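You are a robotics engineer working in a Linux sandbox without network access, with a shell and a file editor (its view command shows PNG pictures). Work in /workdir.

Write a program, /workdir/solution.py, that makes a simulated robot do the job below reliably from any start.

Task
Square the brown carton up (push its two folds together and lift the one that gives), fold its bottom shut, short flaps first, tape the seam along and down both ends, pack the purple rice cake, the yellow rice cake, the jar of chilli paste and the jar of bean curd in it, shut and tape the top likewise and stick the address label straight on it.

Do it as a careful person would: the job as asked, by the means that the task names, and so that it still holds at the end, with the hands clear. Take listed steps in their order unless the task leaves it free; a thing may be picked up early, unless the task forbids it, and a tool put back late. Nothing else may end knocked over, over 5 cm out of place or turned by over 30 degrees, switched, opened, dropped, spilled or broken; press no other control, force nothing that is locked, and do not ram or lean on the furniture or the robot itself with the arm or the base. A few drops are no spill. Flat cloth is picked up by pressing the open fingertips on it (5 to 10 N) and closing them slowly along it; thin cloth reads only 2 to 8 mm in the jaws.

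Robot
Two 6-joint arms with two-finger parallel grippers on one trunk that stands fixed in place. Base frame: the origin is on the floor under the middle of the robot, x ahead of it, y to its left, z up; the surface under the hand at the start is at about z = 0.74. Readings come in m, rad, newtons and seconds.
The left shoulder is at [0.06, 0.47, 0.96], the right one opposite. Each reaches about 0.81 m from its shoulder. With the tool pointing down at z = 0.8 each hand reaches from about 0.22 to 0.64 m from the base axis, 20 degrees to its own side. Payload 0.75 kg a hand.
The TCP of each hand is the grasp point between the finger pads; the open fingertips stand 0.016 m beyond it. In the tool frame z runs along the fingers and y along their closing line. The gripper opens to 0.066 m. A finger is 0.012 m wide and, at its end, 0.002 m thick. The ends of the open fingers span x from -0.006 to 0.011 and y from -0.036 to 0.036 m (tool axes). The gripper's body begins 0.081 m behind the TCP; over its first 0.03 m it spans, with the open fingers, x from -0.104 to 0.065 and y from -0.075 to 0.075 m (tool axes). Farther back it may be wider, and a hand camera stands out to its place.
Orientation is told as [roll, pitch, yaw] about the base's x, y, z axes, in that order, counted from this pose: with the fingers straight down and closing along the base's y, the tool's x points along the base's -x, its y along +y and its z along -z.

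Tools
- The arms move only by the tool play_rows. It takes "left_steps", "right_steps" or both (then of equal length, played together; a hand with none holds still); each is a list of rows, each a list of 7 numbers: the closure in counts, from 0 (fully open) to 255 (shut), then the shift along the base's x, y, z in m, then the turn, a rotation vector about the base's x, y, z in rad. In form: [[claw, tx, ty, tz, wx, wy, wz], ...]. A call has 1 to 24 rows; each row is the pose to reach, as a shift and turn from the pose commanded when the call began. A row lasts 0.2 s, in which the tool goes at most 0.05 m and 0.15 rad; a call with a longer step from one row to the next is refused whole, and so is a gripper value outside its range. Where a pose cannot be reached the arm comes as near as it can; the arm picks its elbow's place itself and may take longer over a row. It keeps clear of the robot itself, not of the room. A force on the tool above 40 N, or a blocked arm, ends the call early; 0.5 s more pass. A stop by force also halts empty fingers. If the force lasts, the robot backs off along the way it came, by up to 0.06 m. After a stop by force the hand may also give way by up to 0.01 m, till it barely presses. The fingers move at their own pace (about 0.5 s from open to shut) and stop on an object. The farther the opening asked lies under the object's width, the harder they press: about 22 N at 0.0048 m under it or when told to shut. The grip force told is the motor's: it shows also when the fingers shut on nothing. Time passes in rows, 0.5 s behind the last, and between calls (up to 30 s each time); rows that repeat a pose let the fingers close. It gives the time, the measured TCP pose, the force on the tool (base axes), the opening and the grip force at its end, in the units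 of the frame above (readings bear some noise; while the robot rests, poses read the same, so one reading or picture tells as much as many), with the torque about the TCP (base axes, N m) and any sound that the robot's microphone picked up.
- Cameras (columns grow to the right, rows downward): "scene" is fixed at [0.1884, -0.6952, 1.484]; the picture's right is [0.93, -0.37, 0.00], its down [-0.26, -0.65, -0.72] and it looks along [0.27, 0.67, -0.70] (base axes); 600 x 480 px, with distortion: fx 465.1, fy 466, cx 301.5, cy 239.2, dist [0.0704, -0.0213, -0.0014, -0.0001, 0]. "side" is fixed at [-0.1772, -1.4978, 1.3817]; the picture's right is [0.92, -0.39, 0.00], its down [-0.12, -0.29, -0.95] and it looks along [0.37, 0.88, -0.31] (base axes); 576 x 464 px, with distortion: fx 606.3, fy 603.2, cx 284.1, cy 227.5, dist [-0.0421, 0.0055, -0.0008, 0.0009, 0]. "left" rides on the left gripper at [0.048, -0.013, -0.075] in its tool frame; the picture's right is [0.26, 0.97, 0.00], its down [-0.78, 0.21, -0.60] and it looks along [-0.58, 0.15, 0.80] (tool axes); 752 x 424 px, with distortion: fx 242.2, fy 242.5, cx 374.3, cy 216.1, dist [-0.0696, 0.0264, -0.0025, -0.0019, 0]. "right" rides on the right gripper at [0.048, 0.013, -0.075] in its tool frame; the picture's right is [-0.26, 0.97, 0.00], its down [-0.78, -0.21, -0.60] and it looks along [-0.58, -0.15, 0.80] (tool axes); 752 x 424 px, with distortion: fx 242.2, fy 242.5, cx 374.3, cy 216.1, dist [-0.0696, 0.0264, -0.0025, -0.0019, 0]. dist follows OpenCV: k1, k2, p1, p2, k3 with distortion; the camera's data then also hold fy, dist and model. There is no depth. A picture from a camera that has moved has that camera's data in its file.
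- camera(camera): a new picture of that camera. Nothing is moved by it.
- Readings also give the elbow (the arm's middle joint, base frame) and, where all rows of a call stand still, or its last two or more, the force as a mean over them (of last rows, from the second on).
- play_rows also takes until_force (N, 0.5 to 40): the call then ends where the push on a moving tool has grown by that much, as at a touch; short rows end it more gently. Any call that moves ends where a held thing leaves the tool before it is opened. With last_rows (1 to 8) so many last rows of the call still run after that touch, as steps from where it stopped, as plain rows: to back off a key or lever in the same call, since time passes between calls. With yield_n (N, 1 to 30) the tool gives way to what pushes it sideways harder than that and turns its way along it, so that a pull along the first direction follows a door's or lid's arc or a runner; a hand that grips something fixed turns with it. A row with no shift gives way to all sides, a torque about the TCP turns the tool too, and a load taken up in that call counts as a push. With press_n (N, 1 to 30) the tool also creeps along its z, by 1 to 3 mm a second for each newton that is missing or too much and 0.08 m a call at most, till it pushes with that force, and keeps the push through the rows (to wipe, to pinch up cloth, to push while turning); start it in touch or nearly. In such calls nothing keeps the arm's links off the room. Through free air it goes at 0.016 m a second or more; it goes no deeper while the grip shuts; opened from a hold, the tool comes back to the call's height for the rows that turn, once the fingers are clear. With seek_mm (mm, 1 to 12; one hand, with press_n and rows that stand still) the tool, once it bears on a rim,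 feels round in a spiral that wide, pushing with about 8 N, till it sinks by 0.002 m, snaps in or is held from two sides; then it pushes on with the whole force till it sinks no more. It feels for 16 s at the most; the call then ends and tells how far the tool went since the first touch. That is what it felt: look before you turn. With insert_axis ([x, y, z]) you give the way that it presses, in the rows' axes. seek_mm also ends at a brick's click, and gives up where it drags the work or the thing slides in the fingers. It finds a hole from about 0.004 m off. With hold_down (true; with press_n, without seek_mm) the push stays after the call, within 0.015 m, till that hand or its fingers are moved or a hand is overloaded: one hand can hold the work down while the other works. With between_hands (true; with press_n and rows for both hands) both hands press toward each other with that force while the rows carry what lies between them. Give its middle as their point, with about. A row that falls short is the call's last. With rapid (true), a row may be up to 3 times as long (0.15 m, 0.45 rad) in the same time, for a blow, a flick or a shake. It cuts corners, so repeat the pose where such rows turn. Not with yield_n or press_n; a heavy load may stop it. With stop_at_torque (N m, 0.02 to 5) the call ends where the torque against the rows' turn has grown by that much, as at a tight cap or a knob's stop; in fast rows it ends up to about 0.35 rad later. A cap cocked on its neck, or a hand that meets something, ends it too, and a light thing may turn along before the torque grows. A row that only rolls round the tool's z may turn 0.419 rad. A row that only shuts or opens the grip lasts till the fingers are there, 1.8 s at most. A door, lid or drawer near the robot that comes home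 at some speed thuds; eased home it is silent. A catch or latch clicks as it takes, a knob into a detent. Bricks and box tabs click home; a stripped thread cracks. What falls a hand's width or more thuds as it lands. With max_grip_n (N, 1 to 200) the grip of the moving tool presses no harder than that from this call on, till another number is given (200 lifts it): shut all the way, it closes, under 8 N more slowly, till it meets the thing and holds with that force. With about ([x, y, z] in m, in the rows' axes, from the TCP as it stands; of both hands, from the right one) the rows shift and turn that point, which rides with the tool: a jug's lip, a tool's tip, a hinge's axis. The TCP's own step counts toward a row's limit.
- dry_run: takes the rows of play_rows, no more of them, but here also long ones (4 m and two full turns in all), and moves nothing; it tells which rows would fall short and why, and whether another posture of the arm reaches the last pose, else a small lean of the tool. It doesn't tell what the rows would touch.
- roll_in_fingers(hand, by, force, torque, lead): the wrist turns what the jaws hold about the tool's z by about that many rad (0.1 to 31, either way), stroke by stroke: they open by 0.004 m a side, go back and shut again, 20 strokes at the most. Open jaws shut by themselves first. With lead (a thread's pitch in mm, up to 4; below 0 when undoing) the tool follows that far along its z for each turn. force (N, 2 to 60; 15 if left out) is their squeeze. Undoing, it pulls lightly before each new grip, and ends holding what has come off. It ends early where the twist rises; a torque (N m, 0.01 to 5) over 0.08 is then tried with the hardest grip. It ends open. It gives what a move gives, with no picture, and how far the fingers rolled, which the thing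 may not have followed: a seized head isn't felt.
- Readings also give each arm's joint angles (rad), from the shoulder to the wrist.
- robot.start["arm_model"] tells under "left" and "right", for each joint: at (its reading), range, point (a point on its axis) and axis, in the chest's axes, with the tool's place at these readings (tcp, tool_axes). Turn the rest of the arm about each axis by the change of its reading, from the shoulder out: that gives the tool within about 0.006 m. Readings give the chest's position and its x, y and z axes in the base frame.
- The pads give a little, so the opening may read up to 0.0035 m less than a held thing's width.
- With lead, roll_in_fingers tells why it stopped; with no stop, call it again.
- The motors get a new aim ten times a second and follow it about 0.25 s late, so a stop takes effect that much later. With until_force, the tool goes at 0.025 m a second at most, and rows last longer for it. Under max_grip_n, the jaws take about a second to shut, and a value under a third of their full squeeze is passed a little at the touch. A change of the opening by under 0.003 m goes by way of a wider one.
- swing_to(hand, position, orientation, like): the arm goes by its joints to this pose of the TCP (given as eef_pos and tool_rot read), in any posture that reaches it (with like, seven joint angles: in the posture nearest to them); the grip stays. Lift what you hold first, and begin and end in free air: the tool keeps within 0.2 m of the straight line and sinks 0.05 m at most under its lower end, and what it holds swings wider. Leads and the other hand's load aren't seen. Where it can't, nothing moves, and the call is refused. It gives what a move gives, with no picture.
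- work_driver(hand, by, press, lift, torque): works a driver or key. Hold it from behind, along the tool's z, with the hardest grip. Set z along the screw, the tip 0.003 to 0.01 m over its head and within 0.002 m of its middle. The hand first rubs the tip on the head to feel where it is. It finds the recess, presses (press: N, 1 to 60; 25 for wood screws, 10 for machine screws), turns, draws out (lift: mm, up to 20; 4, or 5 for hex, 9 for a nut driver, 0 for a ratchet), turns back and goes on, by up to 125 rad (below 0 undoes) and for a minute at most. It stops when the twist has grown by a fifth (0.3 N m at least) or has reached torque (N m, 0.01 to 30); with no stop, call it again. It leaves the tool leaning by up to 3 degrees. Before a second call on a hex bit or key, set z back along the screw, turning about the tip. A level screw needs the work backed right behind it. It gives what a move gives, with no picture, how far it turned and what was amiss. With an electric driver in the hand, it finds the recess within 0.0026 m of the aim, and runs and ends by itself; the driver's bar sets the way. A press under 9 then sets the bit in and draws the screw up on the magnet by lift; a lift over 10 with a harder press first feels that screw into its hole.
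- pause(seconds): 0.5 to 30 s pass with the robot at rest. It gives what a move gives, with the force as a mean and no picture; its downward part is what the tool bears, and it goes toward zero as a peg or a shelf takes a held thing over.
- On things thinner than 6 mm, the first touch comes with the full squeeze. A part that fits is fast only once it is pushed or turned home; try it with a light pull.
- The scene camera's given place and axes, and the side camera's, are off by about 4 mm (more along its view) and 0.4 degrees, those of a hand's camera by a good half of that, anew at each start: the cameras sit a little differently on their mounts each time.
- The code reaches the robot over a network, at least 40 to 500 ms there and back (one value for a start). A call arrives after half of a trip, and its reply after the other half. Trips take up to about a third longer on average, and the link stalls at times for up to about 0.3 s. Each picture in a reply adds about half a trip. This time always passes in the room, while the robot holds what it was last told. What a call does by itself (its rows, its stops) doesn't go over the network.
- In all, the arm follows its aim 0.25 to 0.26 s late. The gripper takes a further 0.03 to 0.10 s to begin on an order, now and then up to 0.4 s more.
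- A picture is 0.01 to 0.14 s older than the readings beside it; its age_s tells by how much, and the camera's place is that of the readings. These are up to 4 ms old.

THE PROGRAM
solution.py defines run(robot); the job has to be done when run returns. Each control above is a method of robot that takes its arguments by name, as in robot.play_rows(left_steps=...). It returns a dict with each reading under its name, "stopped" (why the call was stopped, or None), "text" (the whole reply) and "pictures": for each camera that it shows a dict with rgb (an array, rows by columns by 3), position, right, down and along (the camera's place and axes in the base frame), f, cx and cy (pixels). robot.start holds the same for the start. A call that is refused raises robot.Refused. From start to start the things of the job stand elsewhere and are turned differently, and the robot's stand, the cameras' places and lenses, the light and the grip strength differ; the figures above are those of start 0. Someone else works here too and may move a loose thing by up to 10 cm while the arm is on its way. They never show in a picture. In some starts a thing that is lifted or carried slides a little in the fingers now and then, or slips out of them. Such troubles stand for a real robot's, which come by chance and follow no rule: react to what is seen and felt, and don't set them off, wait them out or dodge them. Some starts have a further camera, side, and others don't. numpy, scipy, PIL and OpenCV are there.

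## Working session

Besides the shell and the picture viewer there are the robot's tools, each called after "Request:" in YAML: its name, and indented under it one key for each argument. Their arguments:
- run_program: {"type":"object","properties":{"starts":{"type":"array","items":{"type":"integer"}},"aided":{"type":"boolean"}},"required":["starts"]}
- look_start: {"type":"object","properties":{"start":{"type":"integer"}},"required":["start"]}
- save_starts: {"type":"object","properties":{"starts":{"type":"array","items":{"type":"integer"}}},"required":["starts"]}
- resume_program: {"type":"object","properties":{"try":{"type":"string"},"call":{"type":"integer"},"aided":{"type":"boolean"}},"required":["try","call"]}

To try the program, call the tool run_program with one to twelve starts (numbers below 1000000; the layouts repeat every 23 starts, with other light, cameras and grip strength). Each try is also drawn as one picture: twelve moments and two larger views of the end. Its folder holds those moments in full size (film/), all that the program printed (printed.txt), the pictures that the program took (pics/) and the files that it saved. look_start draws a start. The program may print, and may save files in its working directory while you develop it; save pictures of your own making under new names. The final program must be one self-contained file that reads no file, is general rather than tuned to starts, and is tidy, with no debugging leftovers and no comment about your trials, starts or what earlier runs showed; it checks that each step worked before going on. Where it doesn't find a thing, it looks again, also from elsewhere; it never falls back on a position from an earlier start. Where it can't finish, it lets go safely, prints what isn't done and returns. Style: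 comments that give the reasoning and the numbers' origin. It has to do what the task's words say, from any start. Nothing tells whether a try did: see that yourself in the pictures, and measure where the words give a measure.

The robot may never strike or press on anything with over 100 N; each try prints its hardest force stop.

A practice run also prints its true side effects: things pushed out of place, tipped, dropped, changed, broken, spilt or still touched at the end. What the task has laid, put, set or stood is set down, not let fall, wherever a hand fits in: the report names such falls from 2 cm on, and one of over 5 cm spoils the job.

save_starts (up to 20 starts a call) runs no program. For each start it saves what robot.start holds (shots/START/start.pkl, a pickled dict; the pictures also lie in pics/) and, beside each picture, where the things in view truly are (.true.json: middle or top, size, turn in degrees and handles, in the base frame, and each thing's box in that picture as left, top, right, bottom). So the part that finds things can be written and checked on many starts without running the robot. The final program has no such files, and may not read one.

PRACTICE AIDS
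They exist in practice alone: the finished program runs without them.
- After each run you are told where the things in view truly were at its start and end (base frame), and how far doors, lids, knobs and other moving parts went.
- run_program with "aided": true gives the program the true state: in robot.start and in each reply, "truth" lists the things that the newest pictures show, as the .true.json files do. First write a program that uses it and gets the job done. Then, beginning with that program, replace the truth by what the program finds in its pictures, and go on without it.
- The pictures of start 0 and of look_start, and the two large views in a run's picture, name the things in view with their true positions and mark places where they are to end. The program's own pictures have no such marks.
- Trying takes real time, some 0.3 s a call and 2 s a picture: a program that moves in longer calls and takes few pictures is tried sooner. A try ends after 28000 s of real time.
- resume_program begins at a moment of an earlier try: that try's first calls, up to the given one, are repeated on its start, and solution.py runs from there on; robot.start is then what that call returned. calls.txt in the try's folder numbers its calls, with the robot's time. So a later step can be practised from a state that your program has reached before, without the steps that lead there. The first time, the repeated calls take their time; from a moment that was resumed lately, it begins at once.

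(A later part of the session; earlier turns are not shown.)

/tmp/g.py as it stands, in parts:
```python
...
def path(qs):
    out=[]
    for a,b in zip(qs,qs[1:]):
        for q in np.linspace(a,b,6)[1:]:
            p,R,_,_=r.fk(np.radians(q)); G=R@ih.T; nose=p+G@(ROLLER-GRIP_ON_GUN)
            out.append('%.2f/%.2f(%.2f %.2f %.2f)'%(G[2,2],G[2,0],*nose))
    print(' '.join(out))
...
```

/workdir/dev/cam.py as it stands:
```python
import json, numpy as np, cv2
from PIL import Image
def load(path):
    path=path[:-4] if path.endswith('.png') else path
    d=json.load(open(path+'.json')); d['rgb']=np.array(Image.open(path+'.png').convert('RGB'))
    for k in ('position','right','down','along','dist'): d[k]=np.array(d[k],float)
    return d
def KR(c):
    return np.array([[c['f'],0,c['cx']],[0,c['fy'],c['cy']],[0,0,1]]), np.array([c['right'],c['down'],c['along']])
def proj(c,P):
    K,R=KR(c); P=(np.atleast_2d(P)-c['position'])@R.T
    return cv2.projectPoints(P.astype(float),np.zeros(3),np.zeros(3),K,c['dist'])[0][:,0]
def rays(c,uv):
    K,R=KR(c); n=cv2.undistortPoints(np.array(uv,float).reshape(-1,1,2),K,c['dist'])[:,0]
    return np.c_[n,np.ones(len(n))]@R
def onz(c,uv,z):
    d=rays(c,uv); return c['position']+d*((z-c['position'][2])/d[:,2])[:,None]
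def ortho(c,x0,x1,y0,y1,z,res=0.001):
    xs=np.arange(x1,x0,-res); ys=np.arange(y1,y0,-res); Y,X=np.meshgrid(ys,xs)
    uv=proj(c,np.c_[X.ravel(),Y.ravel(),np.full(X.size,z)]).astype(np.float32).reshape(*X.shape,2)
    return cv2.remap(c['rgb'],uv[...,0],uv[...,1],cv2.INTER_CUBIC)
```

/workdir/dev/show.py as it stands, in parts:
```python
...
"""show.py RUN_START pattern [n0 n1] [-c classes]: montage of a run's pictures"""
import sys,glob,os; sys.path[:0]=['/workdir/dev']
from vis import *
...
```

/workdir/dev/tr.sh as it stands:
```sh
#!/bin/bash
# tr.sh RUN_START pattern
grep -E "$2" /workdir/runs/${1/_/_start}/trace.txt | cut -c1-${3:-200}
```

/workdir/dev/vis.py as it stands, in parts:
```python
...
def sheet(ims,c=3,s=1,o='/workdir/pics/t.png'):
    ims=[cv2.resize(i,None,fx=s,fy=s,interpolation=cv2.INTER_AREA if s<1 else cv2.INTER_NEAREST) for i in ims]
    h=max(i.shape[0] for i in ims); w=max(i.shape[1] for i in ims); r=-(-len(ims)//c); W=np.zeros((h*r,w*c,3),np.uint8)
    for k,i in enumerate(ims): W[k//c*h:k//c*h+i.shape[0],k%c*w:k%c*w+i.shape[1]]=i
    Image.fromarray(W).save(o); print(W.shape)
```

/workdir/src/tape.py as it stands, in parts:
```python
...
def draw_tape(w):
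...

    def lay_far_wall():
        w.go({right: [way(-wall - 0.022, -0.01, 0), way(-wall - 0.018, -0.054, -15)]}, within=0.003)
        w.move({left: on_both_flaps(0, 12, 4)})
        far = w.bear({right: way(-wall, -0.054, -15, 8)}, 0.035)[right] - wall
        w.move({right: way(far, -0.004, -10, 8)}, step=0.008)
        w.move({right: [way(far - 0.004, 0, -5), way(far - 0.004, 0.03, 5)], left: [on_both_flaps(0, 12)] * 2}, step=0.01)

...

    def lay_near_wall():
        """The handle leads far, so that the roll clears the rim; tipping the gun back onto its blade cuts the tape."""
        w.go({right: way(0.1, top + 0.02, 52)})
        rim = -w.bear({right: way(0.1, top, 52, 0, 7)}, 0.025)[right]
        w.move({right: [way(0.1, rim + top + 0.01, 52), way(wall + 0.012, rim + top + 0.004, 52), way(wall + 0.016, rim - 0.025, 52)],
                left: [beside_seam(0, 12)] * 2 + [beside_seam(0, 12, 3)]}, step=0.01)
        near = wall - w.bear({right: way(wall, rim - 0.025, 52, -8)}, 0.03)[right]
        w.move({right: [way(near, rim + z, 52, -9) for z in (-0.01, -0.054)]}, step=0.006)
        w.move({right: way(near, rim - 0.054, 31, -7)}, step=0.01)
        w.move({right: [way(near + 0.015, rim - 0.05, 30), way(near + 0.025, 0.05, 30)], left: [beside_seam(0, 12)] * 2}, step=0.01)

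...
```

View /workdir/pics/t.png

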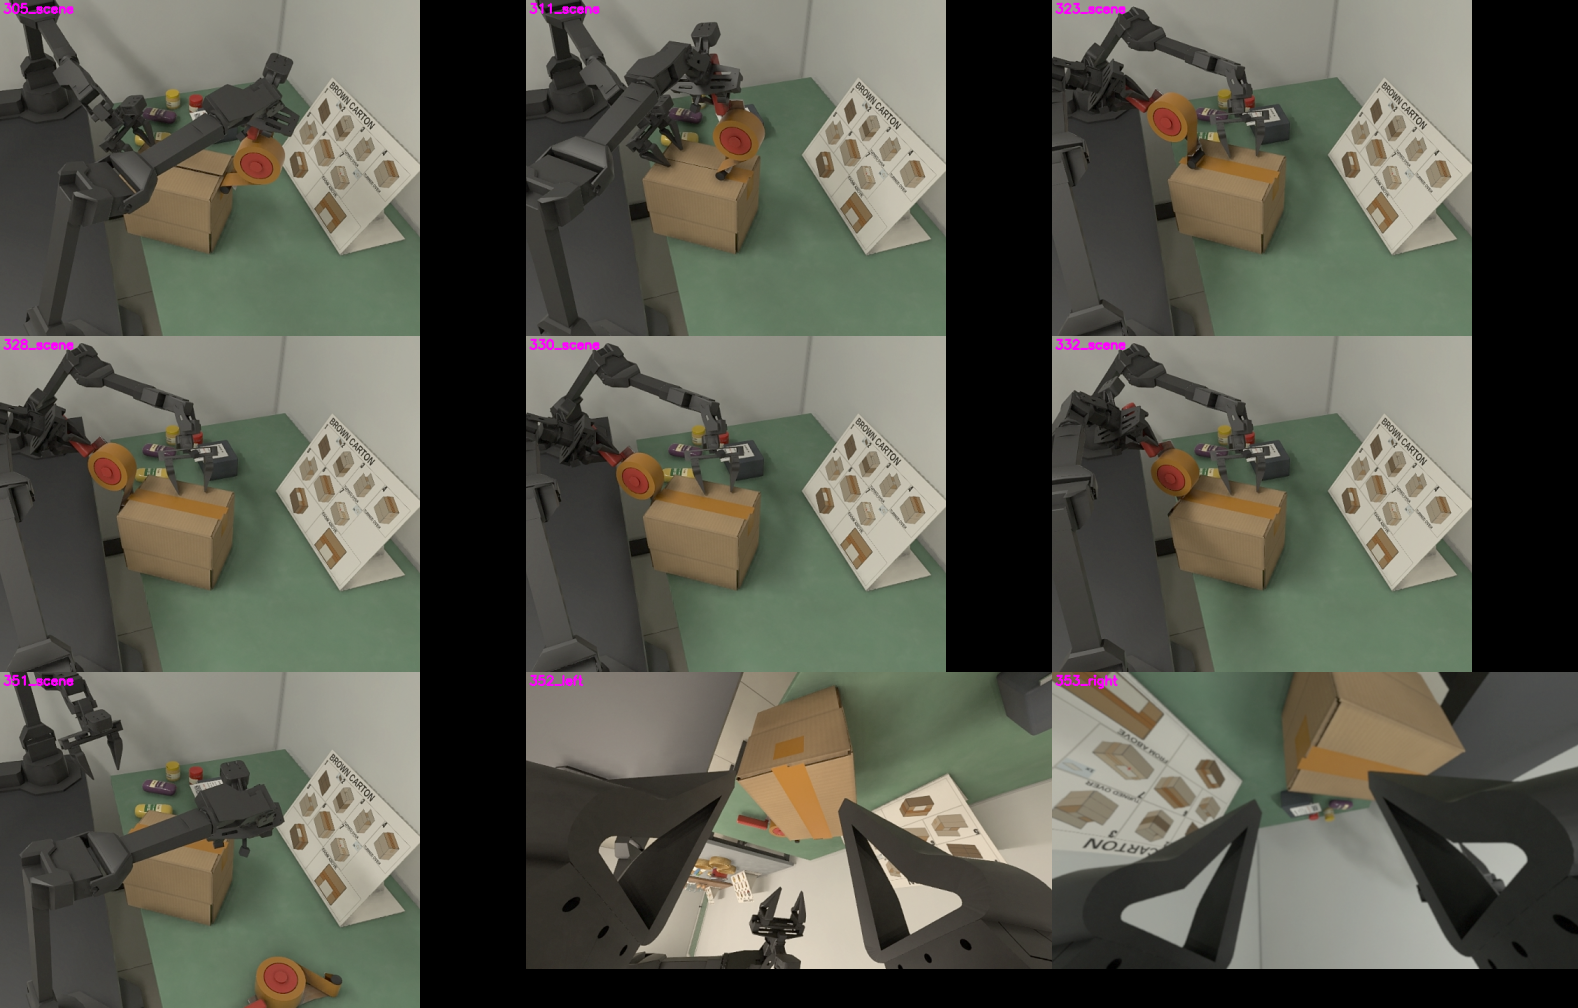

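```bash
cd /workdir; for s in 3 16; do echo "== $s"; dev/tr.sh 072_$s "lay_top:15[5-9]|lay_near|^ *[0-9]+ carton" 170 | sed 's/lay_far_wall/far/; s/lay_near_wall/near/' | awk '$1>440 && $1<515 && '$s'==3 || $1>280 && $1<356 && '$s'==16 || $1>560&&'$s'==16'; done
```

```text
== 3
 453 #282 lay_top:155 l p420.9,-48.2,958.6 e-2,-2,-1 F1,0,2 w66
 454 #283 lay_top:156 l p420.1,-47.1,939.5 e-3,-1,0 F0,2,18 w66
 456 #284 lay_top:157 r p285.1,-15.9,963.9 e-1,-3,-4 F-2,-4,-7 w22
 458 #285 near:161 r p291.6,-21.6,969.2 e-2,-3,-2 F0,-6,-6 w22
 460    true near:162 ('-81,-7,14', array([-3.,  4.]))
 460 #287 near:162 r p296.0,-19.1,958.5 e2,0,8 F0,0,11 w23
 461    true near:162 ('-80,-8,15', array([-3.,  4.]))
 461 #289 near:162 r p294.0,-20.1,958.5 e0,-1,0 F0,-2,4 w23
 465 #290 near:163 r p254.8,7.6,913.2 e1,-3,-6 F-1,7,-3 w22 | l p418.7,-48.0,939.7 e-4,-2,0 F-1,2,15 w66
 466    true near:165 ('-133,-8,-48', array([-2.,  6.]))
 466 #292 near:165 r p261.0,1.5,911.1 e-6,0,-8 F-8,11,-4 w23
 467    true near:165 ('-134,-9,-41', array([-3.,  6.]))
 467 #294 near:165 r p260.9,0.0,917.7 e-2,-4,-2 F-5,-2,-6 w23
 470    true near:166 ('-135,-11,-70', array([-4.,  6.]))
 470 #296 near:166 r p260.5,1.3,889.1 e-3,-2,-1 F-10,9,-2 w23
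 473    true near:167 ('-146,-6,-55', array([0., 4.]))
 473 #298 near:167 r p257.9,8.4,899.5 e-6,5,9 F-9,10,3 w23
 476 #299 near:168 r p243.0,16.0,981.9 e0,-2,-5 F0,2,-3 w22 | l p420.7,-48.3,939.8 e-2,-2,0 F-1,1,15 w66
 509 carton [ 0.377 -0.081] [-36.  90.  90.  90.  87.] 396/0.96 true u-2 v3 yaw2 tilt90 bbf=90 bw=92 fbf=90 ftf=1 lbf=96 ltf=0 lw=88 rbf=93 rw=88
== 16
 298 #173 lay_top:155 l p437.2,-40.0,959.4 e-3,-3,-1 F0,0,1 w66
 300 #174 lay_top:156 l p436.5,-36.4,932.6 e-4,1,-7 F-2,3,15 w66
 302 #175 lay_top:157 r p300.5,-2.6,967.4 e-2,3,0 F-2,-4,-7 w22
 304 #176 near:161 r p309.7,-9.7,970.1 e-1,2,-1 F-1,-5,-6 w22
 305    true near:162 ('-110,9,14', array([-0., -3.]))
 305 #178 near:162 r p309.6,-10.8,949.7 e-1,1,-1 F-1,1,4 w22
 308 #179 near:163 r p271.0,17.3,911.6 e1,0,1 F0,0,-3 w22 | l p436.3,-36.7,932.6 e-4,0,-7 F-1,1,14 w66
 310    true near:165 ('-134,18,-30', array([-2., -2.]))
 310 #181 near:165 r p293.9,-1.3,908.7 e11,-9,-2 F-6,9,-3 w23
 311    true near:165 ('-131,22,-29', array([-3., -2.]))
 311 #183 near:165 r p295.1,-3.3,908.9 e1,-3,-2 F-8,10,-3 w23
 314    true near:166 ('-134,31,-53', array([-6., -2.]))
 314 #185 near:166 r p297.7,-5.5,884.0 e1,-4,2 F-9,5,-2 w23
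 317    true near:167 ('-138,34,-51', array([-6., -3.]))
 317 #187 near:167 r p294.0,1.6,887.1 e-2,3,5 F-8,8,0 w23
 320 #188 near:168 r p277.3,11.5,986.5 e1,-1,-1 F0,-6,-7 w23 | l p438.6,-37.5,932.4 e-2,0,-8 F-1,-1,12 w66
 352 carton [ 0.404 -0.076] [-28.  90.  90.  90.  89.] 383/0.84 true u2 v-9 yaw-0 tilt90 bbf=90 bw=92 fbf=90 ftf=1 lbf=92 ltf=0 lw=88 rbf=94 rw=88
 587 #343 lay_top:155 l p445.1,-68.0,961.2 e-5,-2,1 F-4,5,-1 w66
 588 #344 lay_top:156 l p443.8,-66.3,934.0 e-6,0,-6 F-3,2,13 w66
 591 #345 lay_top:157 r p306.8,-62.9,954.4 e-2,2,-11 F1,-1,-5 w22
 592 #346 near:161 r p313.9,-66.6,968.5 e-4,2,-2 F0,1,-2 w22
 594    true near:162 ('-133,11,-9', array([-6.,  0.]))
 594 #348 near:162 r p302.5,-63.3,933.0 e-15,5,-18 F-1,0,-3 w22
 596    true near:162 ('-132,8,-29', array([-5.,  1.]))
 596 #350 near:162 r p301.5,-65.7,912.3 e-16,3,-21 F0,0,-2 w22
 596 (near:162) a hand finds nothing to bear on
```

```bash
cd /workdir; dev/tr.sh 072_1 "take_gun|draw_tape|align|lay_far|FAILED|!" 190 | head -32; python3 dev/show.py 072_1 | tr ' ' '\n' | tail -22 | tr '\n' ' '; ls runs/072_start1 runs/072_start1/film; grep -n "" runs/072_start1/calls.txt | sed -n 280,290p | cut -c1-220
```

```text
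 374 #244 take_gun:37 r p393.2,-449.1,845.3 e-1,0,-4 F1,-1,1 w59
 377 #246 take_gun:37 r p414.7,-454.7,846.5 e1,0,-2 F-2,0,0 w59
 379 #248 take_gun:42 r p387.8,-457.9,815.1 e-2,-1,-4 F0,-1,1 w59
 380 #249 take_gun:42 r p389.9,-457.6,818.1 e0,0,-1 F1,0,-1 w59
 382 #251 take_gun:46 r p389.7,-453.0,808.5 e0,0,0 F0,-1,1 w59
 383 #252 take_gun:47 r p386.5,-452.8,789.5 e1,1,0 F-2,0,2 w59
 385 #253 take_gun:47 r p385.5,-455.4,769.4 e2,-1,0 F-1,1,1 w59
 388 #254 take_gun:48 r p386.2,-455.0,768.6 e3,-1,0 F0,-1,0 w22
 391 #255 take_gun:56 r p424.0,-443.7,871.2 e2,0,2 F0,0,-6 w22
 392 #256 take_gun:57 r p425.2,-442.4,872.0 e3,2,3 F-1,0,-6 w22
 402 #258 take_gun:58 r p558.0,-315.7,1134.9 e1,0,-5 F5,0,-3 w22
 404 #259 draw_tape:170 l p319.3,-21.9,1019.7 e-1,0,0 F1,-1,1 w66
 405 #260 draw_tape:171 l p319.6,-22.0,998.9 e-1,0,-1 F0,0,2 w66
 407 #261 draw_tape:172 l p316.8,-23.3,942.9 e-4,-1,3 F-3,5,19 w64
 409 #262 draw_tape:174 r p509.6,-170.8,974.0 e-2,3,2 F-4,-2,-7 w22
 410 #263 draw_tape:176 r p511.1,-171.5,974.5 e-1,2,2 F-4,-3,-8 w22
 411 #264 draw_tape:176 r p510.7,-172.3,971.4 e-1,1,-1 F-4,-1,-6 w22
 411 align moved -34,-9,3 left over 19,-1,-4
 413 #267 draw_tape:176 r p504.6,-184.9,970.3 e1,-3,-2 F-5,-2,-7 w22
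 414 #268 draw_tape:176 r p505.2,-179.4,971.9 e2,2,0 F0,0,-4 w22
 414 align moved -12,-1,0 left over 30,0,-4
 416 #271 draw_tape:176 r p501.9,-183.2,971.5 e0,1,0 F-4,-3,-8 w22
 416 align moved -7,0,0 left over 37,-4,-4
 420 ! lay_far_wall:141 stopped in row 6 (right hand): the held thing left the tool; the commanded pose is now the measured one
 420 (lay_far_wall:141) the right hand lost what it held
 420 #274 lay_far_wall:141 r p598.3,-250.6,1044.2 e0,0,0 F-2,0,0 w0
 420 FAILED in tape1  tape:218 tape:179 tape:141
 440 #289 take_gun:37 r p569.4,-265.2,846.1 e0,-2,-3 F0,0,0 w60
 450 FAILED in tape1  tape:217 tape:36 tape:24
 461 FAILED in tape1  tape:217 tape:36 tape:24
302s 303l 305s 306l 308s 309l 310r 318s 319l 320r 323r 326s 327r 328s 329l 330r 336s 337l 338r 339s 340l 341r runs/072_start1:
calls.txt
film
film.png
marks.pkl
pics
printed.txt
solution.py
trace.txt

runs/072_start1/film:
00_0s.png
01_35s.png
02_83s.png
03_114s.png
04_156s.png
05_194s.png
06_263s.png
07_337s.png
08_405s.png
09_416s.png
10_452s.png
11_463s.png
280:280 424.6 s play_rows
281:281 426.8 s play_rows
282:282 429.5 s play_rows
283:283 430.3 s play_rows
284:284 431.1 s play_rows
285:285 431.2 s camera
286:286 431.3 s camera
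287:287 431.5 s camera
288:288 436.0 s play_rows
289:289 440.1 s play_rows
290:290 440.2 s camera
```

View /workdir/runs/072_start1/film.png

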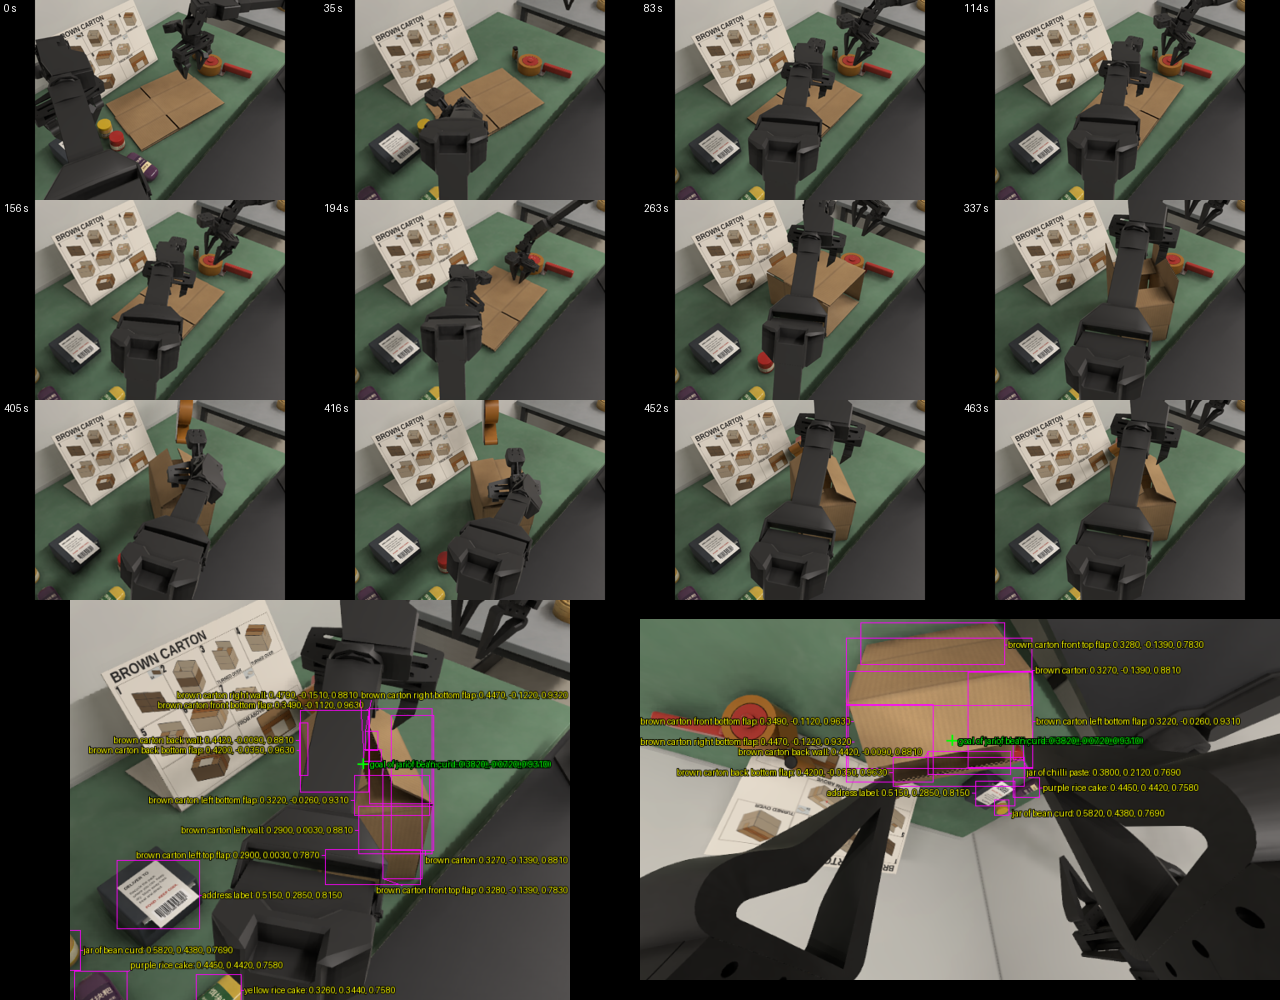

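```bash
cd /workdir; cat src/sight.py; python3 dev/show.py 071_11 | cut -c1-700; python3 dev/show.py 070_3 | cut -c1-500
```

```text
from core import *

# ---------------------------------------------------------------- pictures

DARK, LIGHT, GREEN, BROWN, CREAM, ORANGE, YELLOW, RED, PURPLE, PRINT = range(10)
# Typical (log red/green, log blue/green) of each surface once the greys are balanced.
SHADES = [(LIGHT, 0, 0), (LIGHT, 0.08, 0.08), (GREEN, -0.23, -0.17), (BROWN, 0.2, -0.25), (BROWN, 0.23, -0.42),
          (CREAM, 0.04, -0.21), (ORANGE, 0.42, -0.55), (ORANGE, 0.39, -0.85), (YELLOW, 0.14, -0.78),
          (YELLOW, 0.19, -1.2), (RED, 0.75, -0.08), (RED, 1.1, -0.2), (PURPLE, 0.33, 0.33), (PRINT, -0.55, -0.45)]


def chroma(rgb):
    light = np.log(cv2.GaussianBlur(rgb.astype(np.float32), (0, 0), 0.8) + 4)
    return light[..., [0, 2]] - light[..., [1]], light[..., 1]


def colour_cast(rgb):
    """The chroma of the picture's greys: walls, the robot and its fingers."""
    shade, light = chroma(rgb)
    shade, cast = shade[light > 3.6], np.zeros(2)
    for radius in (0.2, 0.12, 0.08):
        cast = np.median(shade[np.linalg.norm(shade - cast, axis=1) < radius], axis=0)
    return cast


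def grow(mask, pixels):
    """The mask widened, or with a negative count narrowed, by so many pixels."""
    disc = cv2.getStructuringElement(cv2.MORPH_ELLIPSE, (2 * abs(pixels) + 1,) * 2)
    return (cv2.dilate if pixels > 0 else cv2.erode)(mask.astype(np.uint8), disc) > 0


def blobs(mask, least):
    """The mask's connected pieces of at least so many pixels, the largest first."""
    count, labels, stats, _ = cv2.connectedComponentsWithStats(mask.astype(np.uint8))
    return [labels == k for k in 1 + np.argsort(-stats[1:, 4]) if stats[k, 4] >= least]


class View:
    """A picture with its camera and the colour class of each pixel."""

    def __init__(self, picture, cast, arm=None):
        self.rgb, self.mount = picture["rgb"], arm or "scene"
        self.position = vec(*picture["position"])
        self.axes = np.array([picture["right"], picture["down"], picture["along"]], float)
        self.lens = vec([picture["f"], 0, picture["cx"]], [0, picture.get("fy", picture["f"]), picture["cy"]], [0, 0, 1])
        self.dist = vec(*picture.get("dist", (0,) * 5))
        self.f = picture["f"]
        self.pivot = arm.p if arm else self.position
        shade, self.light = chroma(self.rgb)
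        self.shade = shade - cast.astype(np.float32)
        gaps = [(self.shade[..., 0] - a) ** 2 + (self.shade[..., 1] - b) ** 2 for _, a, b in SHADES]
        self.colour = np.array([name for name, _, _ in SHADES])[np.argmin(gaps, axis=0)]
        self.colour[(self.light < 3.1) & (self.colour != RED) | (self.light < 4.5) & (self.colour == LIGHT)] = DARK

    def shows(self, *colours):
        return np.isin(self.colour, colours)

    def rays(self, pixels):
        flat = cv2.undistortPoints(np.array(pixels, float).reshape(-1, 1, 2), self.lens, self.dist)[:, 0]
        rays = np.column_stack([flat, np.ones(len(flat))]) @ self.axes
        return rays / np.linalg.norm(rays, axis=1, keepdims=True)

    def on_level(self, pixels, z):
        rays = self.rays(pixels)
        return self.position + rays * ((z - self.position[2]) / np.minimum(rays[:, 2], -1e-3))[:, None]

    def project(self, points):
        """The pixels of the points; those behind the camera or far to its side land outside the picture."""
        local = (np.reshape(points, (-1, 3)) - self.position) @ self.axes.T
        x, y = (local[:, :2] / np.maximum(local[:, 2:], 1e-6)).T
        r2 = np.minimum(x * x + y * y, 4.0)
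        k1, k2, p1, p2, _ = self.dist
        scale = 1 + k1 * r2 + k2 * r2 * r2
        flat = np.column_stack([x * scale + 2 * p1 * x * y + p2 * (r2 + 2 * x * x),
                                y * scale + 2 * p2 * x * y + p1 * (r2 + 2 * y * y)])
        return np.where(r2[:, None] < 4.0, flat * np.diag(self.lens)[:2] + self.lens[:2, 2], -1e4)

    def sample(self, image, points, outside=0):
        """The image's values at the points."""
        x, y = np.round(self.project(points)).astype(int).T
        inside = (x >= 0) & (y >= 0) & (x < image.shape[1]) & (y < image.shape[0])
        values = np.full((len(x), *image.shape[2:]), outside, image.dtype)
        values[inside] = image[y[inside], x[inside]]
        return values.reshape(np.shape(points)[:-1] + image.shape[2:])

    def corrected(self, error):
        """The same picture with its camera turned about the pivot and shifted."""
        view, R = copy.copy(self), rot(error[:3])
        view.position, view.axes = self.pivot + error[3:] + R @ (self.position - self.pivot), self.axes @ R.T
        return view

    def outside(self, parts, rays):
        """By how many pixels each ray passes outside the convex parts; negative inside."""
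        distance = np.full(len(rays), np.inf)
        for points in parts:
            faces = ConvexHull(np.vstack([points - self.position, np.zeros(3)])).equations
            sides = faces[np.abs(faces[:, 3]) < 1e-9, :3]
            if len(sides):
                distance = np.minimum(distance, (rays @ sides.T).max(axis=1))
        return np.minimum(distance, 1) * self.f

    def silhouette(self, parts, margin=0):
        """The pixels that the parts cover, widened by a margin in pixels."""
        height, width = self.colour.shape
        grid = np.stack(np.meshgrid(np.arange(1.5, width, 4), np.arange(1.5, height, 4)), axis=-1)
        distance = self.outside(parts, self.rays(grid)).reshape(grid.shape[:2])
        return cv2.resize(distance, None, fx=4, fy=4)[:height, :width] < margin

    def outline(self, mask, behind=(GREEN,), count=240):
        """Pixels along the mask's border, and which of them border on what can only lie behind the thing."""
        to_mask, to_ground = (cv2.distanceTransform((~region).astype(np.uint8), cv2.DIST_L2, 5)
                              for region in (mask, grow(grow(self.shows(*behind) & ~mask, -1), 1)))
        # Blur leaves a fringe of mixed colour; the true edge runs along its middle.
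        fringe = to_mask + to_ground < 6.5
        contours, _ = cv2.findContours((mask | fringe & (to_mask < to_ground)).astype(np.uint8),
                                       cv2.RETR_EXTERNAL, cv2.CHAIN_APPROX_NONE)
        pixels = np.vstack([contour[:, 0] for contour in contours] + [np.zeros((0, 2), int)])
        pixels = pixels[::len(pixels) // count + 1]
        return self, pixels, to_ground[pixels[:, 1], pixels[:, 0]] < 3.5


class Fit:
    """A model laid over its outlines in one or more pictures.

    shape(*values) gives the model as convex point sets. The values begin at `guess` and are expected
    within `spread` of it. Each camera's pose error is an unknown too, within what the task states;
    the result is told as the `trusted` arm's readings would tell it. Pictures that an earlier fit
    has `aligned` are taken as they are."""

    def __init__(self, shape, guess, spread, outlines, trusted=None, aligned=False):
        outlines = [outline for outline in outlines if len(outline[1]) > 8]
        mounts = list(dict.fromkeys(view.mount for view, _, _ in outlines))
        scales = np.reshape([[0.05] * 3 + [0.0005 if mount is trusted else 0.006] * 2 + [0.004] if isinstance(mount, Arm)
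                             else [0.005] * 6 for mount in mounts], (-1, 6)) * (0.02 if aligned else 1)
        rays = [view.rays(pixels) for view, pixels, _ in outlines]
        owner = [mounts.index(view.mount) for view, _, _ in outlines]
        sure = np.concatenate([outline[2] for outline in outlines] + [np.zeros(0, bool)])
        guess, spread, size = vec(*guess), vec(*spread), len(guess)
        own = np.repeat(owner, [len(ray) for ray in rays])[:, None] == np.arange(len(mounts))

        def misses(x, nudge=0):
            """How far outside the model each border pixel lies; as such it is half a pixel inside."""
            parts, errors = shape(*(guess + x[:size] * spread)), (x[size:].reshape(-1, 6) + nudge) * scales
            return np.concatenate([view.corrected(errors[k]).outside(parts, ray @ rot(errors[k, :3]).T) + 0.6
                                   for (view, _, _), ray, k in zip(outlines, rays, owner)] + [np.zeros(0)])

        # Gauss-Newton steps in units of the spreads, with ever less weight on pixels that lie far off.
        x, unknowns = np.zeros(size + scales.size), np.eye(size + scales.size)
        gap = misses(x)
        for tolerance in (16, 12, 8, 6, 4, 3, 2, 1.5, 1.5, 1.5) if outlines else ():
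            by_value = np.array([misses(x + 0.01 * nudge) - gap for nudge in unknowns[:size]]).T
            by_error = np.array([misses(x, 0.01 * nudge) - gap for nudge in np.eye(6)]).T
            slopes = np.hstack([by_value, (own[:, :, None] * by_error[:, None]).reshape(len(gap), -1)]) / 0.01
            # A border on what may hide the thing only has to lie within it.
            weights = 0.36 * (sure | (gap > 0)) / (tolerance ** 2 + gap ** 2)
            x = x - np.linalg.solve(slopes.T * weights @ slopes + unknowns, slopes.T * weights @ gap + x)
            gap = misses(x)
        self.values = guess + x[:size] * spread
        self.parts = shape(*self.values)
        self.errors = dict(zip(mounts, x[size:].reshape(-1, 6) * scales))
        self.support = int((np.abs(gap[sure]) < 2.5).sum())
        self.agreement = self.support / max((sure | (gap > 2.5)).sum(), 1)

    def corrected(self, view):
        return view.corrected(self.errors.get(view.mount, np.zeros(6)))


# ---------------------------------------------------------------- shapes

def box(centre, axes, size):
    signs = np.array(list(itertools.product((-0.5, 0.5), repeat=3)))
    return centre + (signs * size) @ np.transpose(axes)


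def drum(centre, axes, rings):
    """A round body about the third axis, from its (height, radius) rings."""
    c, s = cos_sin(np.arange(0, 360, 15))
    return centre + np.vstack([np.column_stack([c * r, s * r, 0 * c + h]) for h, r in rings]) @ np.transpose(axes)
000s 000l 000r 000_side 002l 003r 006l 007r 008s 011l 024l 044s 045l 046r 048s 049l 050r 111s 112l 113r 119s 122s 125s 129s 130l 131r 142s 143l 144r 153s 154l 155r 168s 169l 170r 173r 175r 181r 199s 200l 204s 205l 207s 208l 210s 211l 213s 214l 216s 217l 219s 220l 222s 223l 226s 227l 232s 233l 236s 237l 239s 240l 242s 243l 245s 246l 248s 249l 261s 262l 263r 278s 279l 280r 289s 290l 291r 297s 298l 299r 302l 314l 316l 329l 345l 360s 361l 362r 375s 376l 377r
000s 000l 000r 000_side 002l 003r 006l 007r 008s 012r 015r 017r 026r 032r 044s 045r
```

```bash
cd /workdir; cat src/room.py
```

```text
from sight import *

# Sizes in m, from the things' outlines in the pictures.
TABLE = 0.74
LENGTH, WIDTH, HEIGHT, FLAP, BOARD = 0.24, 0.17, 0.111, 0.086, 0.0035
FLAT = vec(LENGTH + WIDTH + 0.003, HEIGHT + 2 * FLAP, 0.01)
UPSIDE_DOWN, UPRIGHT = HEIGHT + FLAP, HEIGHT + BOARD      # the height of the rim above the table
JAR_RADIUS, JAR_HEIGHT = 0.026, 0.058
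CAKE = vec(0.123, 0.05, 0.036)
LABEL, FEEDER = vec(0.114, 0.076, 0.001), vec(0.12, 0.112, 0.075)
# The gun's frame: x from the handle to the roller, y toward the blade, z up as it lies; the origin is
# in the middle of its outline, GUN_HEIGHT over the table.
GUN_HEIGHT = 0.029
HANDLE, ROLL, ROLLER, ROLLER_RADIUS = vec(-0.087, -0.0175, 0), vec(0.036, 0.0075, 0), vec(0.1415, -0.0505, 0), 0.012


class Place:
    """A spot on the table with axes: u along the thing, v across it to the left."""

    def __init__(self, x, y, yaw):
        self.values, self.yaw = vec(x, y, yaw), yaw
        self.centre, self.axes = vec(x, y, TABLE), turn(Z, yaw)
        self.u, self.v = self.axes.T[:2]

    def at(self, u=0.0, v=0.0, z=0.0):
        return self.centre + self.axes @ vec(u, v, z)

    def local(self, points):
        return (points - self.centre) @ self.axes

    def moved(self, u=0.0, v=0.0, yaw=0.0):
        return Place(*self.at(u, v)[:2], self.yaw + yaw)

    def toward(self, other, t):
        return Place(*self.values + (other.values - self.values) * t)

    def near(self, other, distance, degrees):
        return np.linalg.norm(self.centre - other.centre) < distance and abs(wrap(self.yaw - other.yaw, 180)) < degrees

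    def box(self, size, u=0.0, v=0.0, z=0.0):
        """A box that stands at the height z."""
        return box(self.at(u, v, z + size[2] / 2), self.axes, size)


def flat_shape(place):
    return [place.box(FLAT, z=0.004)]


def tube_shape(place, angle):
    """The carton on its side, its walls raised to the angle; the place is the middle of the lower wall."""
    c, s = cos_sin(angle)
    return [vec(*[place.at(u + top * c, v, top * s + z) for u in (-LENGTH / 2 - 0.002, LENGTH / 2 + 0.002)
                  for v in (-FLAT[1] / 2, FLAT[1] / 2) for top, z in ((0, 0), (WIDTH, BOARD))])]


def carton_shape(place, rim, short=(), long=()):
    """The carton with the angles of its upper flaps (0 up, 90 shut), first the one at -u or -v."""
    parts = [place.box((LENGTH + BOARD, WIDTH + BOARD, rim))]
    for inward, half, size, hinge, angles in ((place.u, LENGTH / 2, WIDTH - 0.006, rim - 0.004, short),
                                              (place.v, WIDTH / 2, LENGTH - 0.002, rim, long)):
        for inward, angle in zip((inward, -inward), angles):
            along = -lean(-inward, angle)
            parts.append(box(place.at(z=hinge) - inward * half + along * FLAP / 2, frame(along, inward), (BOARD, size, FLAP)))
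    return parts


def jar_shape(place):
    return [drum(place.centre, place.axes, ((0, 0.022), (0.005, JAR_RADIUS), (0.04, JAR_RADIUS), (JAR_HEIGHT, 0.025)))]


def cake_shape(place):
    """A pillow: rounded across, and thinner toward its ends."""
    c, s = cos_sin(np.arange(0, 360, 30))
    c, s = np.sign(c) * np.abs(c) ** 0.7, np.sign(s) * np.abs(s) ** 0.7
    rings = [np.column_stack([0 * c + end * u, c * across, s * up]) for end in (-1, 1)
             for u, across, up in ((0.55, 1, 1), (0.85, 0.85, 0.7), (1, 0.45, 0.2))]
    return [place.at(z=CAKE[2] / 2) + np.vstack(rings) * CAKE / 2 @ place.axes.T]


def gun_parts():
    """Handle, roll, the tape from the roll round the roller, its tail, and the plate, in the gun's frame."""
    roll, roller = (drum(centre, np.eye(3), ((-0.024, radius), (0.024, radius)))
                    for centre, radius in ((ROLL, 0.055), (ROLLER, ROLLER_RADIUS)))
    web, tail = (np.vstack([roller, vec([x, y, -0.024], [x, y, 0.024])]) for x, y in ((0.08, 0.04), (0.131, -0.028)))
    plate = vec(*[(x, y, z) for x, y in ((-0.03, -0.03), (-0.03, 0.012), (0.15, -0.06), (0.135, -0.025))
                  for z in (-GUN_HEIGHT, -0.026)])
    return [box(HANDLE, np.eye(3), (0.133, 0.02, 0.031)), roll, web, tail, plate]


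GUN = gun_parts()


def gun_shape(place):
    return [place.at(z=GUN_HEIGHT) + points @ place.axes.T for points in GUN]


def label_shape(place):
    return [place.box(LABEL, z=FEEDER[2] - LABEL[2] / 2)]


def feeder_shape(place):
    """The feeder with its label, whose middle is the place and whose free end points along -u."""
    return [place.box(FEEDER, u=0.026), *label_shape(place)]


def leaflet_shape(place):
    """The stand behind the middle of its foot: 0.41 m wide, 0.3 m long and leaning back by 30 degrees."""
    return [vec(*[place.at(u, v, z) for u, z in ((0, 0), (0.15, 0.26), (0.17, 0)) for v in (-0.205, 0.205)])]


def separation(first, second):
    """How far apart two lists of convex parts are, at the least."""
    def beyond(part, points):
        faces = ConvexHull(part).equations
        return (points @ faces[:, :3].T + faces[:, 3]).min(axis=0).max()
    return min(max(beyond(a, b), beyond(b, a)) for a in first for b in second)


# Balls (x, y, z, radius) in the tool frame that cover the hand: its rail, its two cameras and its body.
HAND_BALLS = vec([0, -0.06, -0.1, 0.019], [0, 0.06, -0.1, 0.019], [0, -0.028, -0.105, 0.028], [0, 0.028, -0.105, 0.028],
                 [-0.087, 0, -0.116, 0.027], [-0.05, 0, -0.12, 0.02], [0.051, 0, -0.08, 0.02],
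                 [0, 0, -0.14, 0.036], [0, 0, -0.2, 0.036])
# The same for a finger; its y counts from the pad.
FINGER_BALLS = vec([0.002, 0.002, 0.011, 0.006], [0, 0.005, -0.012, 0.009], [0, 0.008, -0.038, 0.015], [0, 0.01, -0.065, 0.02])
SLAB = box(vec(0, 0, 0.8575), np.eye(3), (0.41, 1.3, 0.055))      # the plate that carries both arms


def arm_shape(arm):
    """Boxes round the fingers, the hand and the forearm."""
    p, R, places, _ = arm.fk(arm.q)
    elbow, wrist = places[2:4]
    return [box(p - R[:, 2] * 0.03, R, (0.03, 0.09, 0.09)), box(p + R @ vec(-0.02, 0, -0.145), R, (0.17, 0.15, 0.13)),
            box((elbow + wrist) / 2, frame(wrist - elbow, X + Z), (0.06, 0.06, FOREARM + 0.06))]


class Room:
    """What the arms have to keep clear of: convex parts by name."""

    def __init__(self):
        self.faces = {}
        self.put("slab", [SLAB])

    def plus(self, name, parts):
        """A copy of the room with one thing more, or in another place."""
        room = copy.copy(self)
        room.faces = dict(self.faces)
        room.put(name, parts)
        return room

    def put(self, name, parts):
        self.faces[name] = [ConvexHull(points).equations for points in parts]

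    def drop(self, name):
        self.faces.pop(name, None)

    def distance(self, points, but=()):
        """How far each point is, at the least, from the nearest part."""
        return np.min([(points @ faces[:, :3].T + faces[:, 3]).max(axis=1)
                       for name, parts in self.faces.items() if name not in but for faces in parts], axis=0)

    def clearance(self, arm, q, gap=None, but=(), loaded=True):
        """The least distance between the room and the forearm, the hand or what it carries."""
        p, R, places, _ = arm.fk(q)
        finger = FINGER_BALLS + vec(0, (arm.gap if gap is None else gap) / 2, 0, 0)
        balls = np.vstack([HAND_BALLS, finger, finger * vec(1, -1, 1, 1), arm.carried[:None if loaded else 0]])
        points = np.vstack([p + balls[:, :3] @ R.T, np.linspace(places[3], places[2], 6)[1:]])
        distance = np.minimum(self.distance(points, but), points[:, 2] - TABLE + 0.02)
        return (distance - np.append(balls[:, 3], [0.032] * 5)).min()

    def room_for(self, arm, ways, but=()):
        """The empty hand's least clearance at these way points; -1 if one is out of easy reach."""
        try:
            return min(self.clearance(arm, arm.posture(way, 0.12), way.gap, but, False) for way in ways)
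        except Failed:
            return -1.0

    def route(self, arm, way, margin=0.03):
        """Postures from the arm's present one to the way point: up, across and down as far as needed."""
        start, end = arm.q_goal, arm.posture(arm.eased(way))

        def lifted(q, height):
            p, R, places, _ = arm.fk(q)
            wrist = places[3] + Z * height - arm.shoulder
            room = np.sqrt(max(0.585 ** 2 - wrist[2] ** 2, 0)) / np.hypot(*wrist[:2])
            return arm.nearest(p + Z * height - wrist * vec(1, 1, 0) * max(1 - room, 0), R, q) if height else q

        def least(a, b):
            count = int(np.abs(b - a).max() / 0.06) + 2
            return min(self.clearance(arm, q) for q in np.linspace(a, b, count))

        def shortfall(a, b, *ends):
            """By how much the leg comes nearer to things than the margin, or than its fixed ends are."""
            return max(min([margin] + [self.clearance(arm, q) - 0.003 for q in ends]) - least(a, b), 0)

        heights = (0, 0.04, 0.08, 0.13, 0.19, 0.26)
        ups, downs = ([(h, top, shortfall(q, top, q)) for h in heights for top in [lifted(q, h)] if top is not None]
                      for q in (start, end))
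        best = (np.inf, None)
        for (h0, q0, miss0), (h1, q1, miss1) in sorted(itertools.product(ups, downs), key=lambda pair: pair[0][0] + pair[1][0]):
            if miss0 + miss1 < best[0]:
                miss = miss0 + miss1 + shortfall(q0, q1, *[q for h, q in ((h0, q0), (h1, q1)) if not h])
                best = min(best, (miss + 0.002 * (h0 + h1) * (miss > 0), [start, q0, q1, end]), key=lambda entry: entry[0])
        self.miss = best[0]
        return best[1]
```

```bash
cd /workdir; for s in 3 11 16 4; do echo "== $s"; dev/tr.sh 072_$s "true lay|bare \[|align" 150 | sed -E "s/ +true lay_(far|near|top)(_wall)?:([0-9]+) \('([-0-9,]+)', array\(\[ *([-0-9]+)\., +([-0-9]+)\.\]\)\)/ \1\3 \4(\5,\6)/; s/^ *[0-9]+ //; s/align moved [-0-9,]+ left over/A/" | tr '\n' ' ' | sed 's/\] /]\n/g'; echo; done
```

```text
== 3
A 3,0,-2 far144 136,2,-10(-2,-1) top151 60,-5,13(1,1) top153 -81,-1,13(-0,2) near162 -81,-7,14(-3,4) near162 -80,-8,15(-3,4) near165 -133,-8,-48(-2,6) near165 -134,-9,-41(-3,6) near166 -135,-11,-70(-4,6) near167 -146,-6,-55(0,4) bare ['-122,-12']
A -1,2,-3 far144 140,2,-9(-4,-2) top151 60,-5,13(-2,1) top153 -86,0,13(-2,2) near162 -79,-2,14(-4,3) near162 -84,-3,14(-4,4) near165 -134,-3,-41(-2,6) near165 -135,-4,-34(-3,6) near166 -133,-6,-66(-3,6) near167 -146,0,-51(-1,3) bare ['-122,-12']
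A -4,5,-2 far144 138,-5,-7(-3,-2) top151 58,-13,13(-5,1) top153 -89,-13,13(-4,4) near162 -80,-18,13(-8,6) near162 -86,-22,13(-8,7) near165 -134,-16,-45(-4,8) near165 -134,-15,-37(-5,7) near166 -135,-15,-66(-5,7) near167 -146,-8,-52(-1,5) bare ['-122,-12']

== 11
A 1,2,-2 A 1,1,-2 far144 139,-3,-9(3,2) top151 56,-6,14(-2,4) top153 -87,-7,15(-3,7) near162 -79,-7,14(-4,8) near162 -82,-12,16(-5,9) near165 -133,-10,-53(-9,5) near166 -138,-10,-73(-16,1) near167 -158,-8,-59(-14,4) bare ['-122,-12', '-122,-30']
A 1,-1,-1 far144 137,1,-8(-4,-2) top151 56,-8,13(-3,1) top153 -87,-2,14(-2,2) near162 -84,0,13(-3,2) near162 -85,-1,13(-4,2) near165 -133,-5,-49(-3,4) near166 -133,-5,-69(-4,3) near167 -149,2,-56(-1,1) bare ['-122,-12']
A 0,4,-1 A 0,3,-2 far144 140,-3,-13(2,2) top151 61,-7,14(-3,4) top153 -85,-6,15(-5,6) near162 -82,-7,13(-6,6) near162 -82,-9,15(-6,7) near165 -135,-5,-49(-9,3) near166 -136,-6,-69(-12,1) near167 -155,-3,-57(-10,3) bare ['-122,-12']

== 16
A 15,-3,-7 A 6,-1,-5 far144 138,-2,-19(-1,1) top151 66,4,13(-3,-1) top153 -92,5,13(-2,-1) near162 -110,9,14(-0,-3) near165 -134,18,-30(-2,-2) near165 -131,22,-29(-3,-2) near166 -134,31,-53(-6,-2) near167 -138,34,-51(-6,-3) bare ['-122,-46']
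A 2,1,-2 far144 137,-1,-19(-1,3) top151 57,3,14(-4,3) top153 -100,6,14(-4,2) near162 -119,8,12(-4,-1) near165 -132,13,-24(-4,1) near165 -134,19,-28(-3,1) near165 -133,19,-27(-3,1) near166 -134,27,-53(-6,1) near167 -138,30,-49(-4,1) bare ['-122,-46']
A -2,-2,-1 A 0,-4,-1 far144 138,-2,-15(-5,1) top151 53,-2,14(-5,5) top153 -98,2,14(-4,4) near162 -133,11,-9(-6,0) near162 -132,8,-29(-5,1) 
== 4
A 9,-2,-4 far144 138,-8,-22(3,6) top151 65,1,13(-2,3) top153 -86,2,14(-3,2) near162 -110,7,13(-3,-2) near162 -106,7,14(-2,-2) near162 -103,7,14(-2,-2) near165 -133,11,-35(-2,-2) near165 -134,11,-36(-3,-3) near166 -135,9,-64(-9,-7) near167 -147,12,-55(-7,-3) bare ['-122,-12']
A 11,0,-4 far144 137,-4,-31(0,4) top151 72,4,13(-1,1) top153 -79,2,13(-1,-0) near162 -107,13,13(0,-3) near162 -107,12,13(-0,-3) near162 -106,12,13(-0,-3) near165 -134,15,-32(-2,-5) near165 -135,15,-33(-2,-5) near166 -134,15,-61(-6,-8) near167 -146,17,-55(-6,-5) bare []
A 7,-11,-3 A 0,-9,-3 far144 135,-20,-24(1,4) top151 60,-8,12(-2,1) top153 -91,-4,11(-1,0) near162 -114,-3,11(-2,-3) near162 -114,-3,11(-2,-3) near162 -111,-4,11(-2,-3) near165 -136,2,-25(-1,-3) near165 -138,2,-34(-3,-5) near165 -137,1,-34(-3,-5) near166 -137,-2,-34(-13,-9) near167 -151,-11,-54(-10,-1) bare ['122,-12', '122,-30', '122,-46']
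A 2,-3,-5 far144 135,-6,-25(-1,4) top151 60,-1,13(-0,2) top153 -94,4,11(-2,0) near162 -119,4,11(-1,-3) near162 -117,5,12(-1,-3) near165 -138,7,-34(-1,-2) near165 -137,6,-33(-1,-3) near166 -139,6,-58(-9,-8) near167 -150,11,-53(-7,-4) bare []
```

```bash
cd /workdir; python3 dev/show.py 072_11 | cut -c330-900; dev/tr.sh 072_11 "lay_near|put_gun|take_gun:4" 120 | head -24
```

```text
274s 275l 276r 279r 283r 302s 303l 309s 315s 318s 325s 327s 330s 332s 334s 346s 347l 348r 350s 351l 352r 353s 354l 355r 361s 362l 363r 366r 368r 383s 384l 387s 388l 394s 400s 403s 410s 412s 415s 417s 419s 430s 431l 432r 434s 435l 436r 437s 438l 439r
 290 #164 take_gun:42 r p468.8,-369.9,817.6 e1,0,-1 F-1,1,1 w60
 292 #166 take_gun:46 r p465.6,-373.0,806.4 e-2,0,-3 F1,1,2 w60
 293 #167 take_gun:46 r p469.4,-372.1,810.3 e2,1,1 F0,0,-2 w60
 294 #168 take_gun:46 r p467.5,-374.2,810.1 e0,-1,1 F1,0,1 w60
 296 #169 take_gun:47 r p462.8,-373.2,788.1 e0,-1,-1 F-2,-2,1 w60
 297 #170 take_gun:47 r p460.9,-373.0,767.0 e0,-1,-2 F-2,0,3 w60
 301 #171 take_gun:48 r p461.4,-373.4,766.0 e0,-1,-3 F-3,1,1 w22
 363 #206 lay_near_wall:161 r p311.7,-11.4,971.3 e-4,0,0 F1,-5,-5 w22
 365    true lay_near_wall:162 ('-79,-7,14', array([-4.,  8.]))
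 365 #208 lay_near_wall:162 r p317.5,-7.5,958.6 e2,4,8 F1,3,10 w24
 366    true lay_near_wall:162 ('-82,-12,16', array([-5.,  9.]))
 366 #210 lay_near_wall:162 r p313.2,-9.1,959.1 e-2,2,0 F0,-3,3 w24
 370 #211 lay_near_wall:163 r p273.1,15.8,915.3 e-2,-1,-5 F-1,6,-4 w22 | l p439.3,-36.6,933.0 e-6,-1,-7 F-2,3,13 w66
 371    true lay_near_wall:165 ('-133,-10,-53', array([-9.,  5.]))
 371 #213 lay_near_wall:165 r p284.5,5.8,912.2 e-4,-2,-8 F-6,12,-4 w24
 375    true lay_near_wall:166 ('-138,-10,-73', array([-16.,   1.]))
 375 #215 lay_near_wall:166 r p289.6,6.6,897.4 e3,-2,6 F-8,7,0 w25
 377    true lay_near_wall:167 ('-158,-8,-59', array([-14.,   4.]))
 377 #217 lay_near_wall:167 r p282.9,14.9,901.2 e-4,6,10 F-8,8,4 w25
 381 #218 lay_near_wall:168 r p264.1,25.6,984.4 e-2,2,-3 F0,2,-5 w24 | l p441.1,-37.3,933.1 e-4,-1,-7 F0,2,12 w66
 388 #220 put_gun_back:68 r p559.7,-317.4,1135.4 e2,-2,-4 F5,0,-3 w22
 397 #222 put_gun_back:69 r p502.5,-376.5,867.7 e1,0,-1 F0,0,-2 w22
 401 #223 put_gun_back:70 r p465.4,-372.2,772.0 e4,0,3 F-1,-1,0 w22
 402 #224 put_gun_back:72 r p462.1,-371.8,767.1 e1,1,-2 F-2,0,1 w60
```

```bash
cd /workdir; cat > dev/crop.py <<'E'
#!/usr/bin/env python3
"""crop.py RUN_START n:x,y,w,h ... [-c cols] [-s scale]"""
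import sys,glob,os; sys.path[:0]=['/workdir/dev']
from vis import *
import argparse
ap=argparse.ArgumentParser(); ap.add_argument('n',nargs='*'); ap.add_argument('-c',type=int,default=4); ap.add_argument('-s',type=float,default=2); a=ap.parse_args()
ims=[];box=None
for n in a.n:
    if '_' in n: d='/workdir/runs/'+n.replace('_','_start'); continue
    k,*b=n.split(':'); box=[int(x) for x in b[0].split(',')] if b else box
    f=glob.glob(d+'/pics/%03d_*.png'%int(k))[0]; im=cv2.imread(f)[:,:,::-1]; x,y,w,h=box
    im=cv2.resize(np.ascontiguousarray(im[y:y+h,x:x+w]),None,fx=a.s,fy=a.s,interpolation=cv2.INTER_CUBIC); cv2.putText(im,k,(4,18),0,0.6,(255,0,255),2); ims.append(im)
sheet(ims,a.c,1)
E
python3 dev/show.py 072_11 274 302 330 332 334 346 -c 3 -s 0.7
```

```text
(672, 1260, 3)
```

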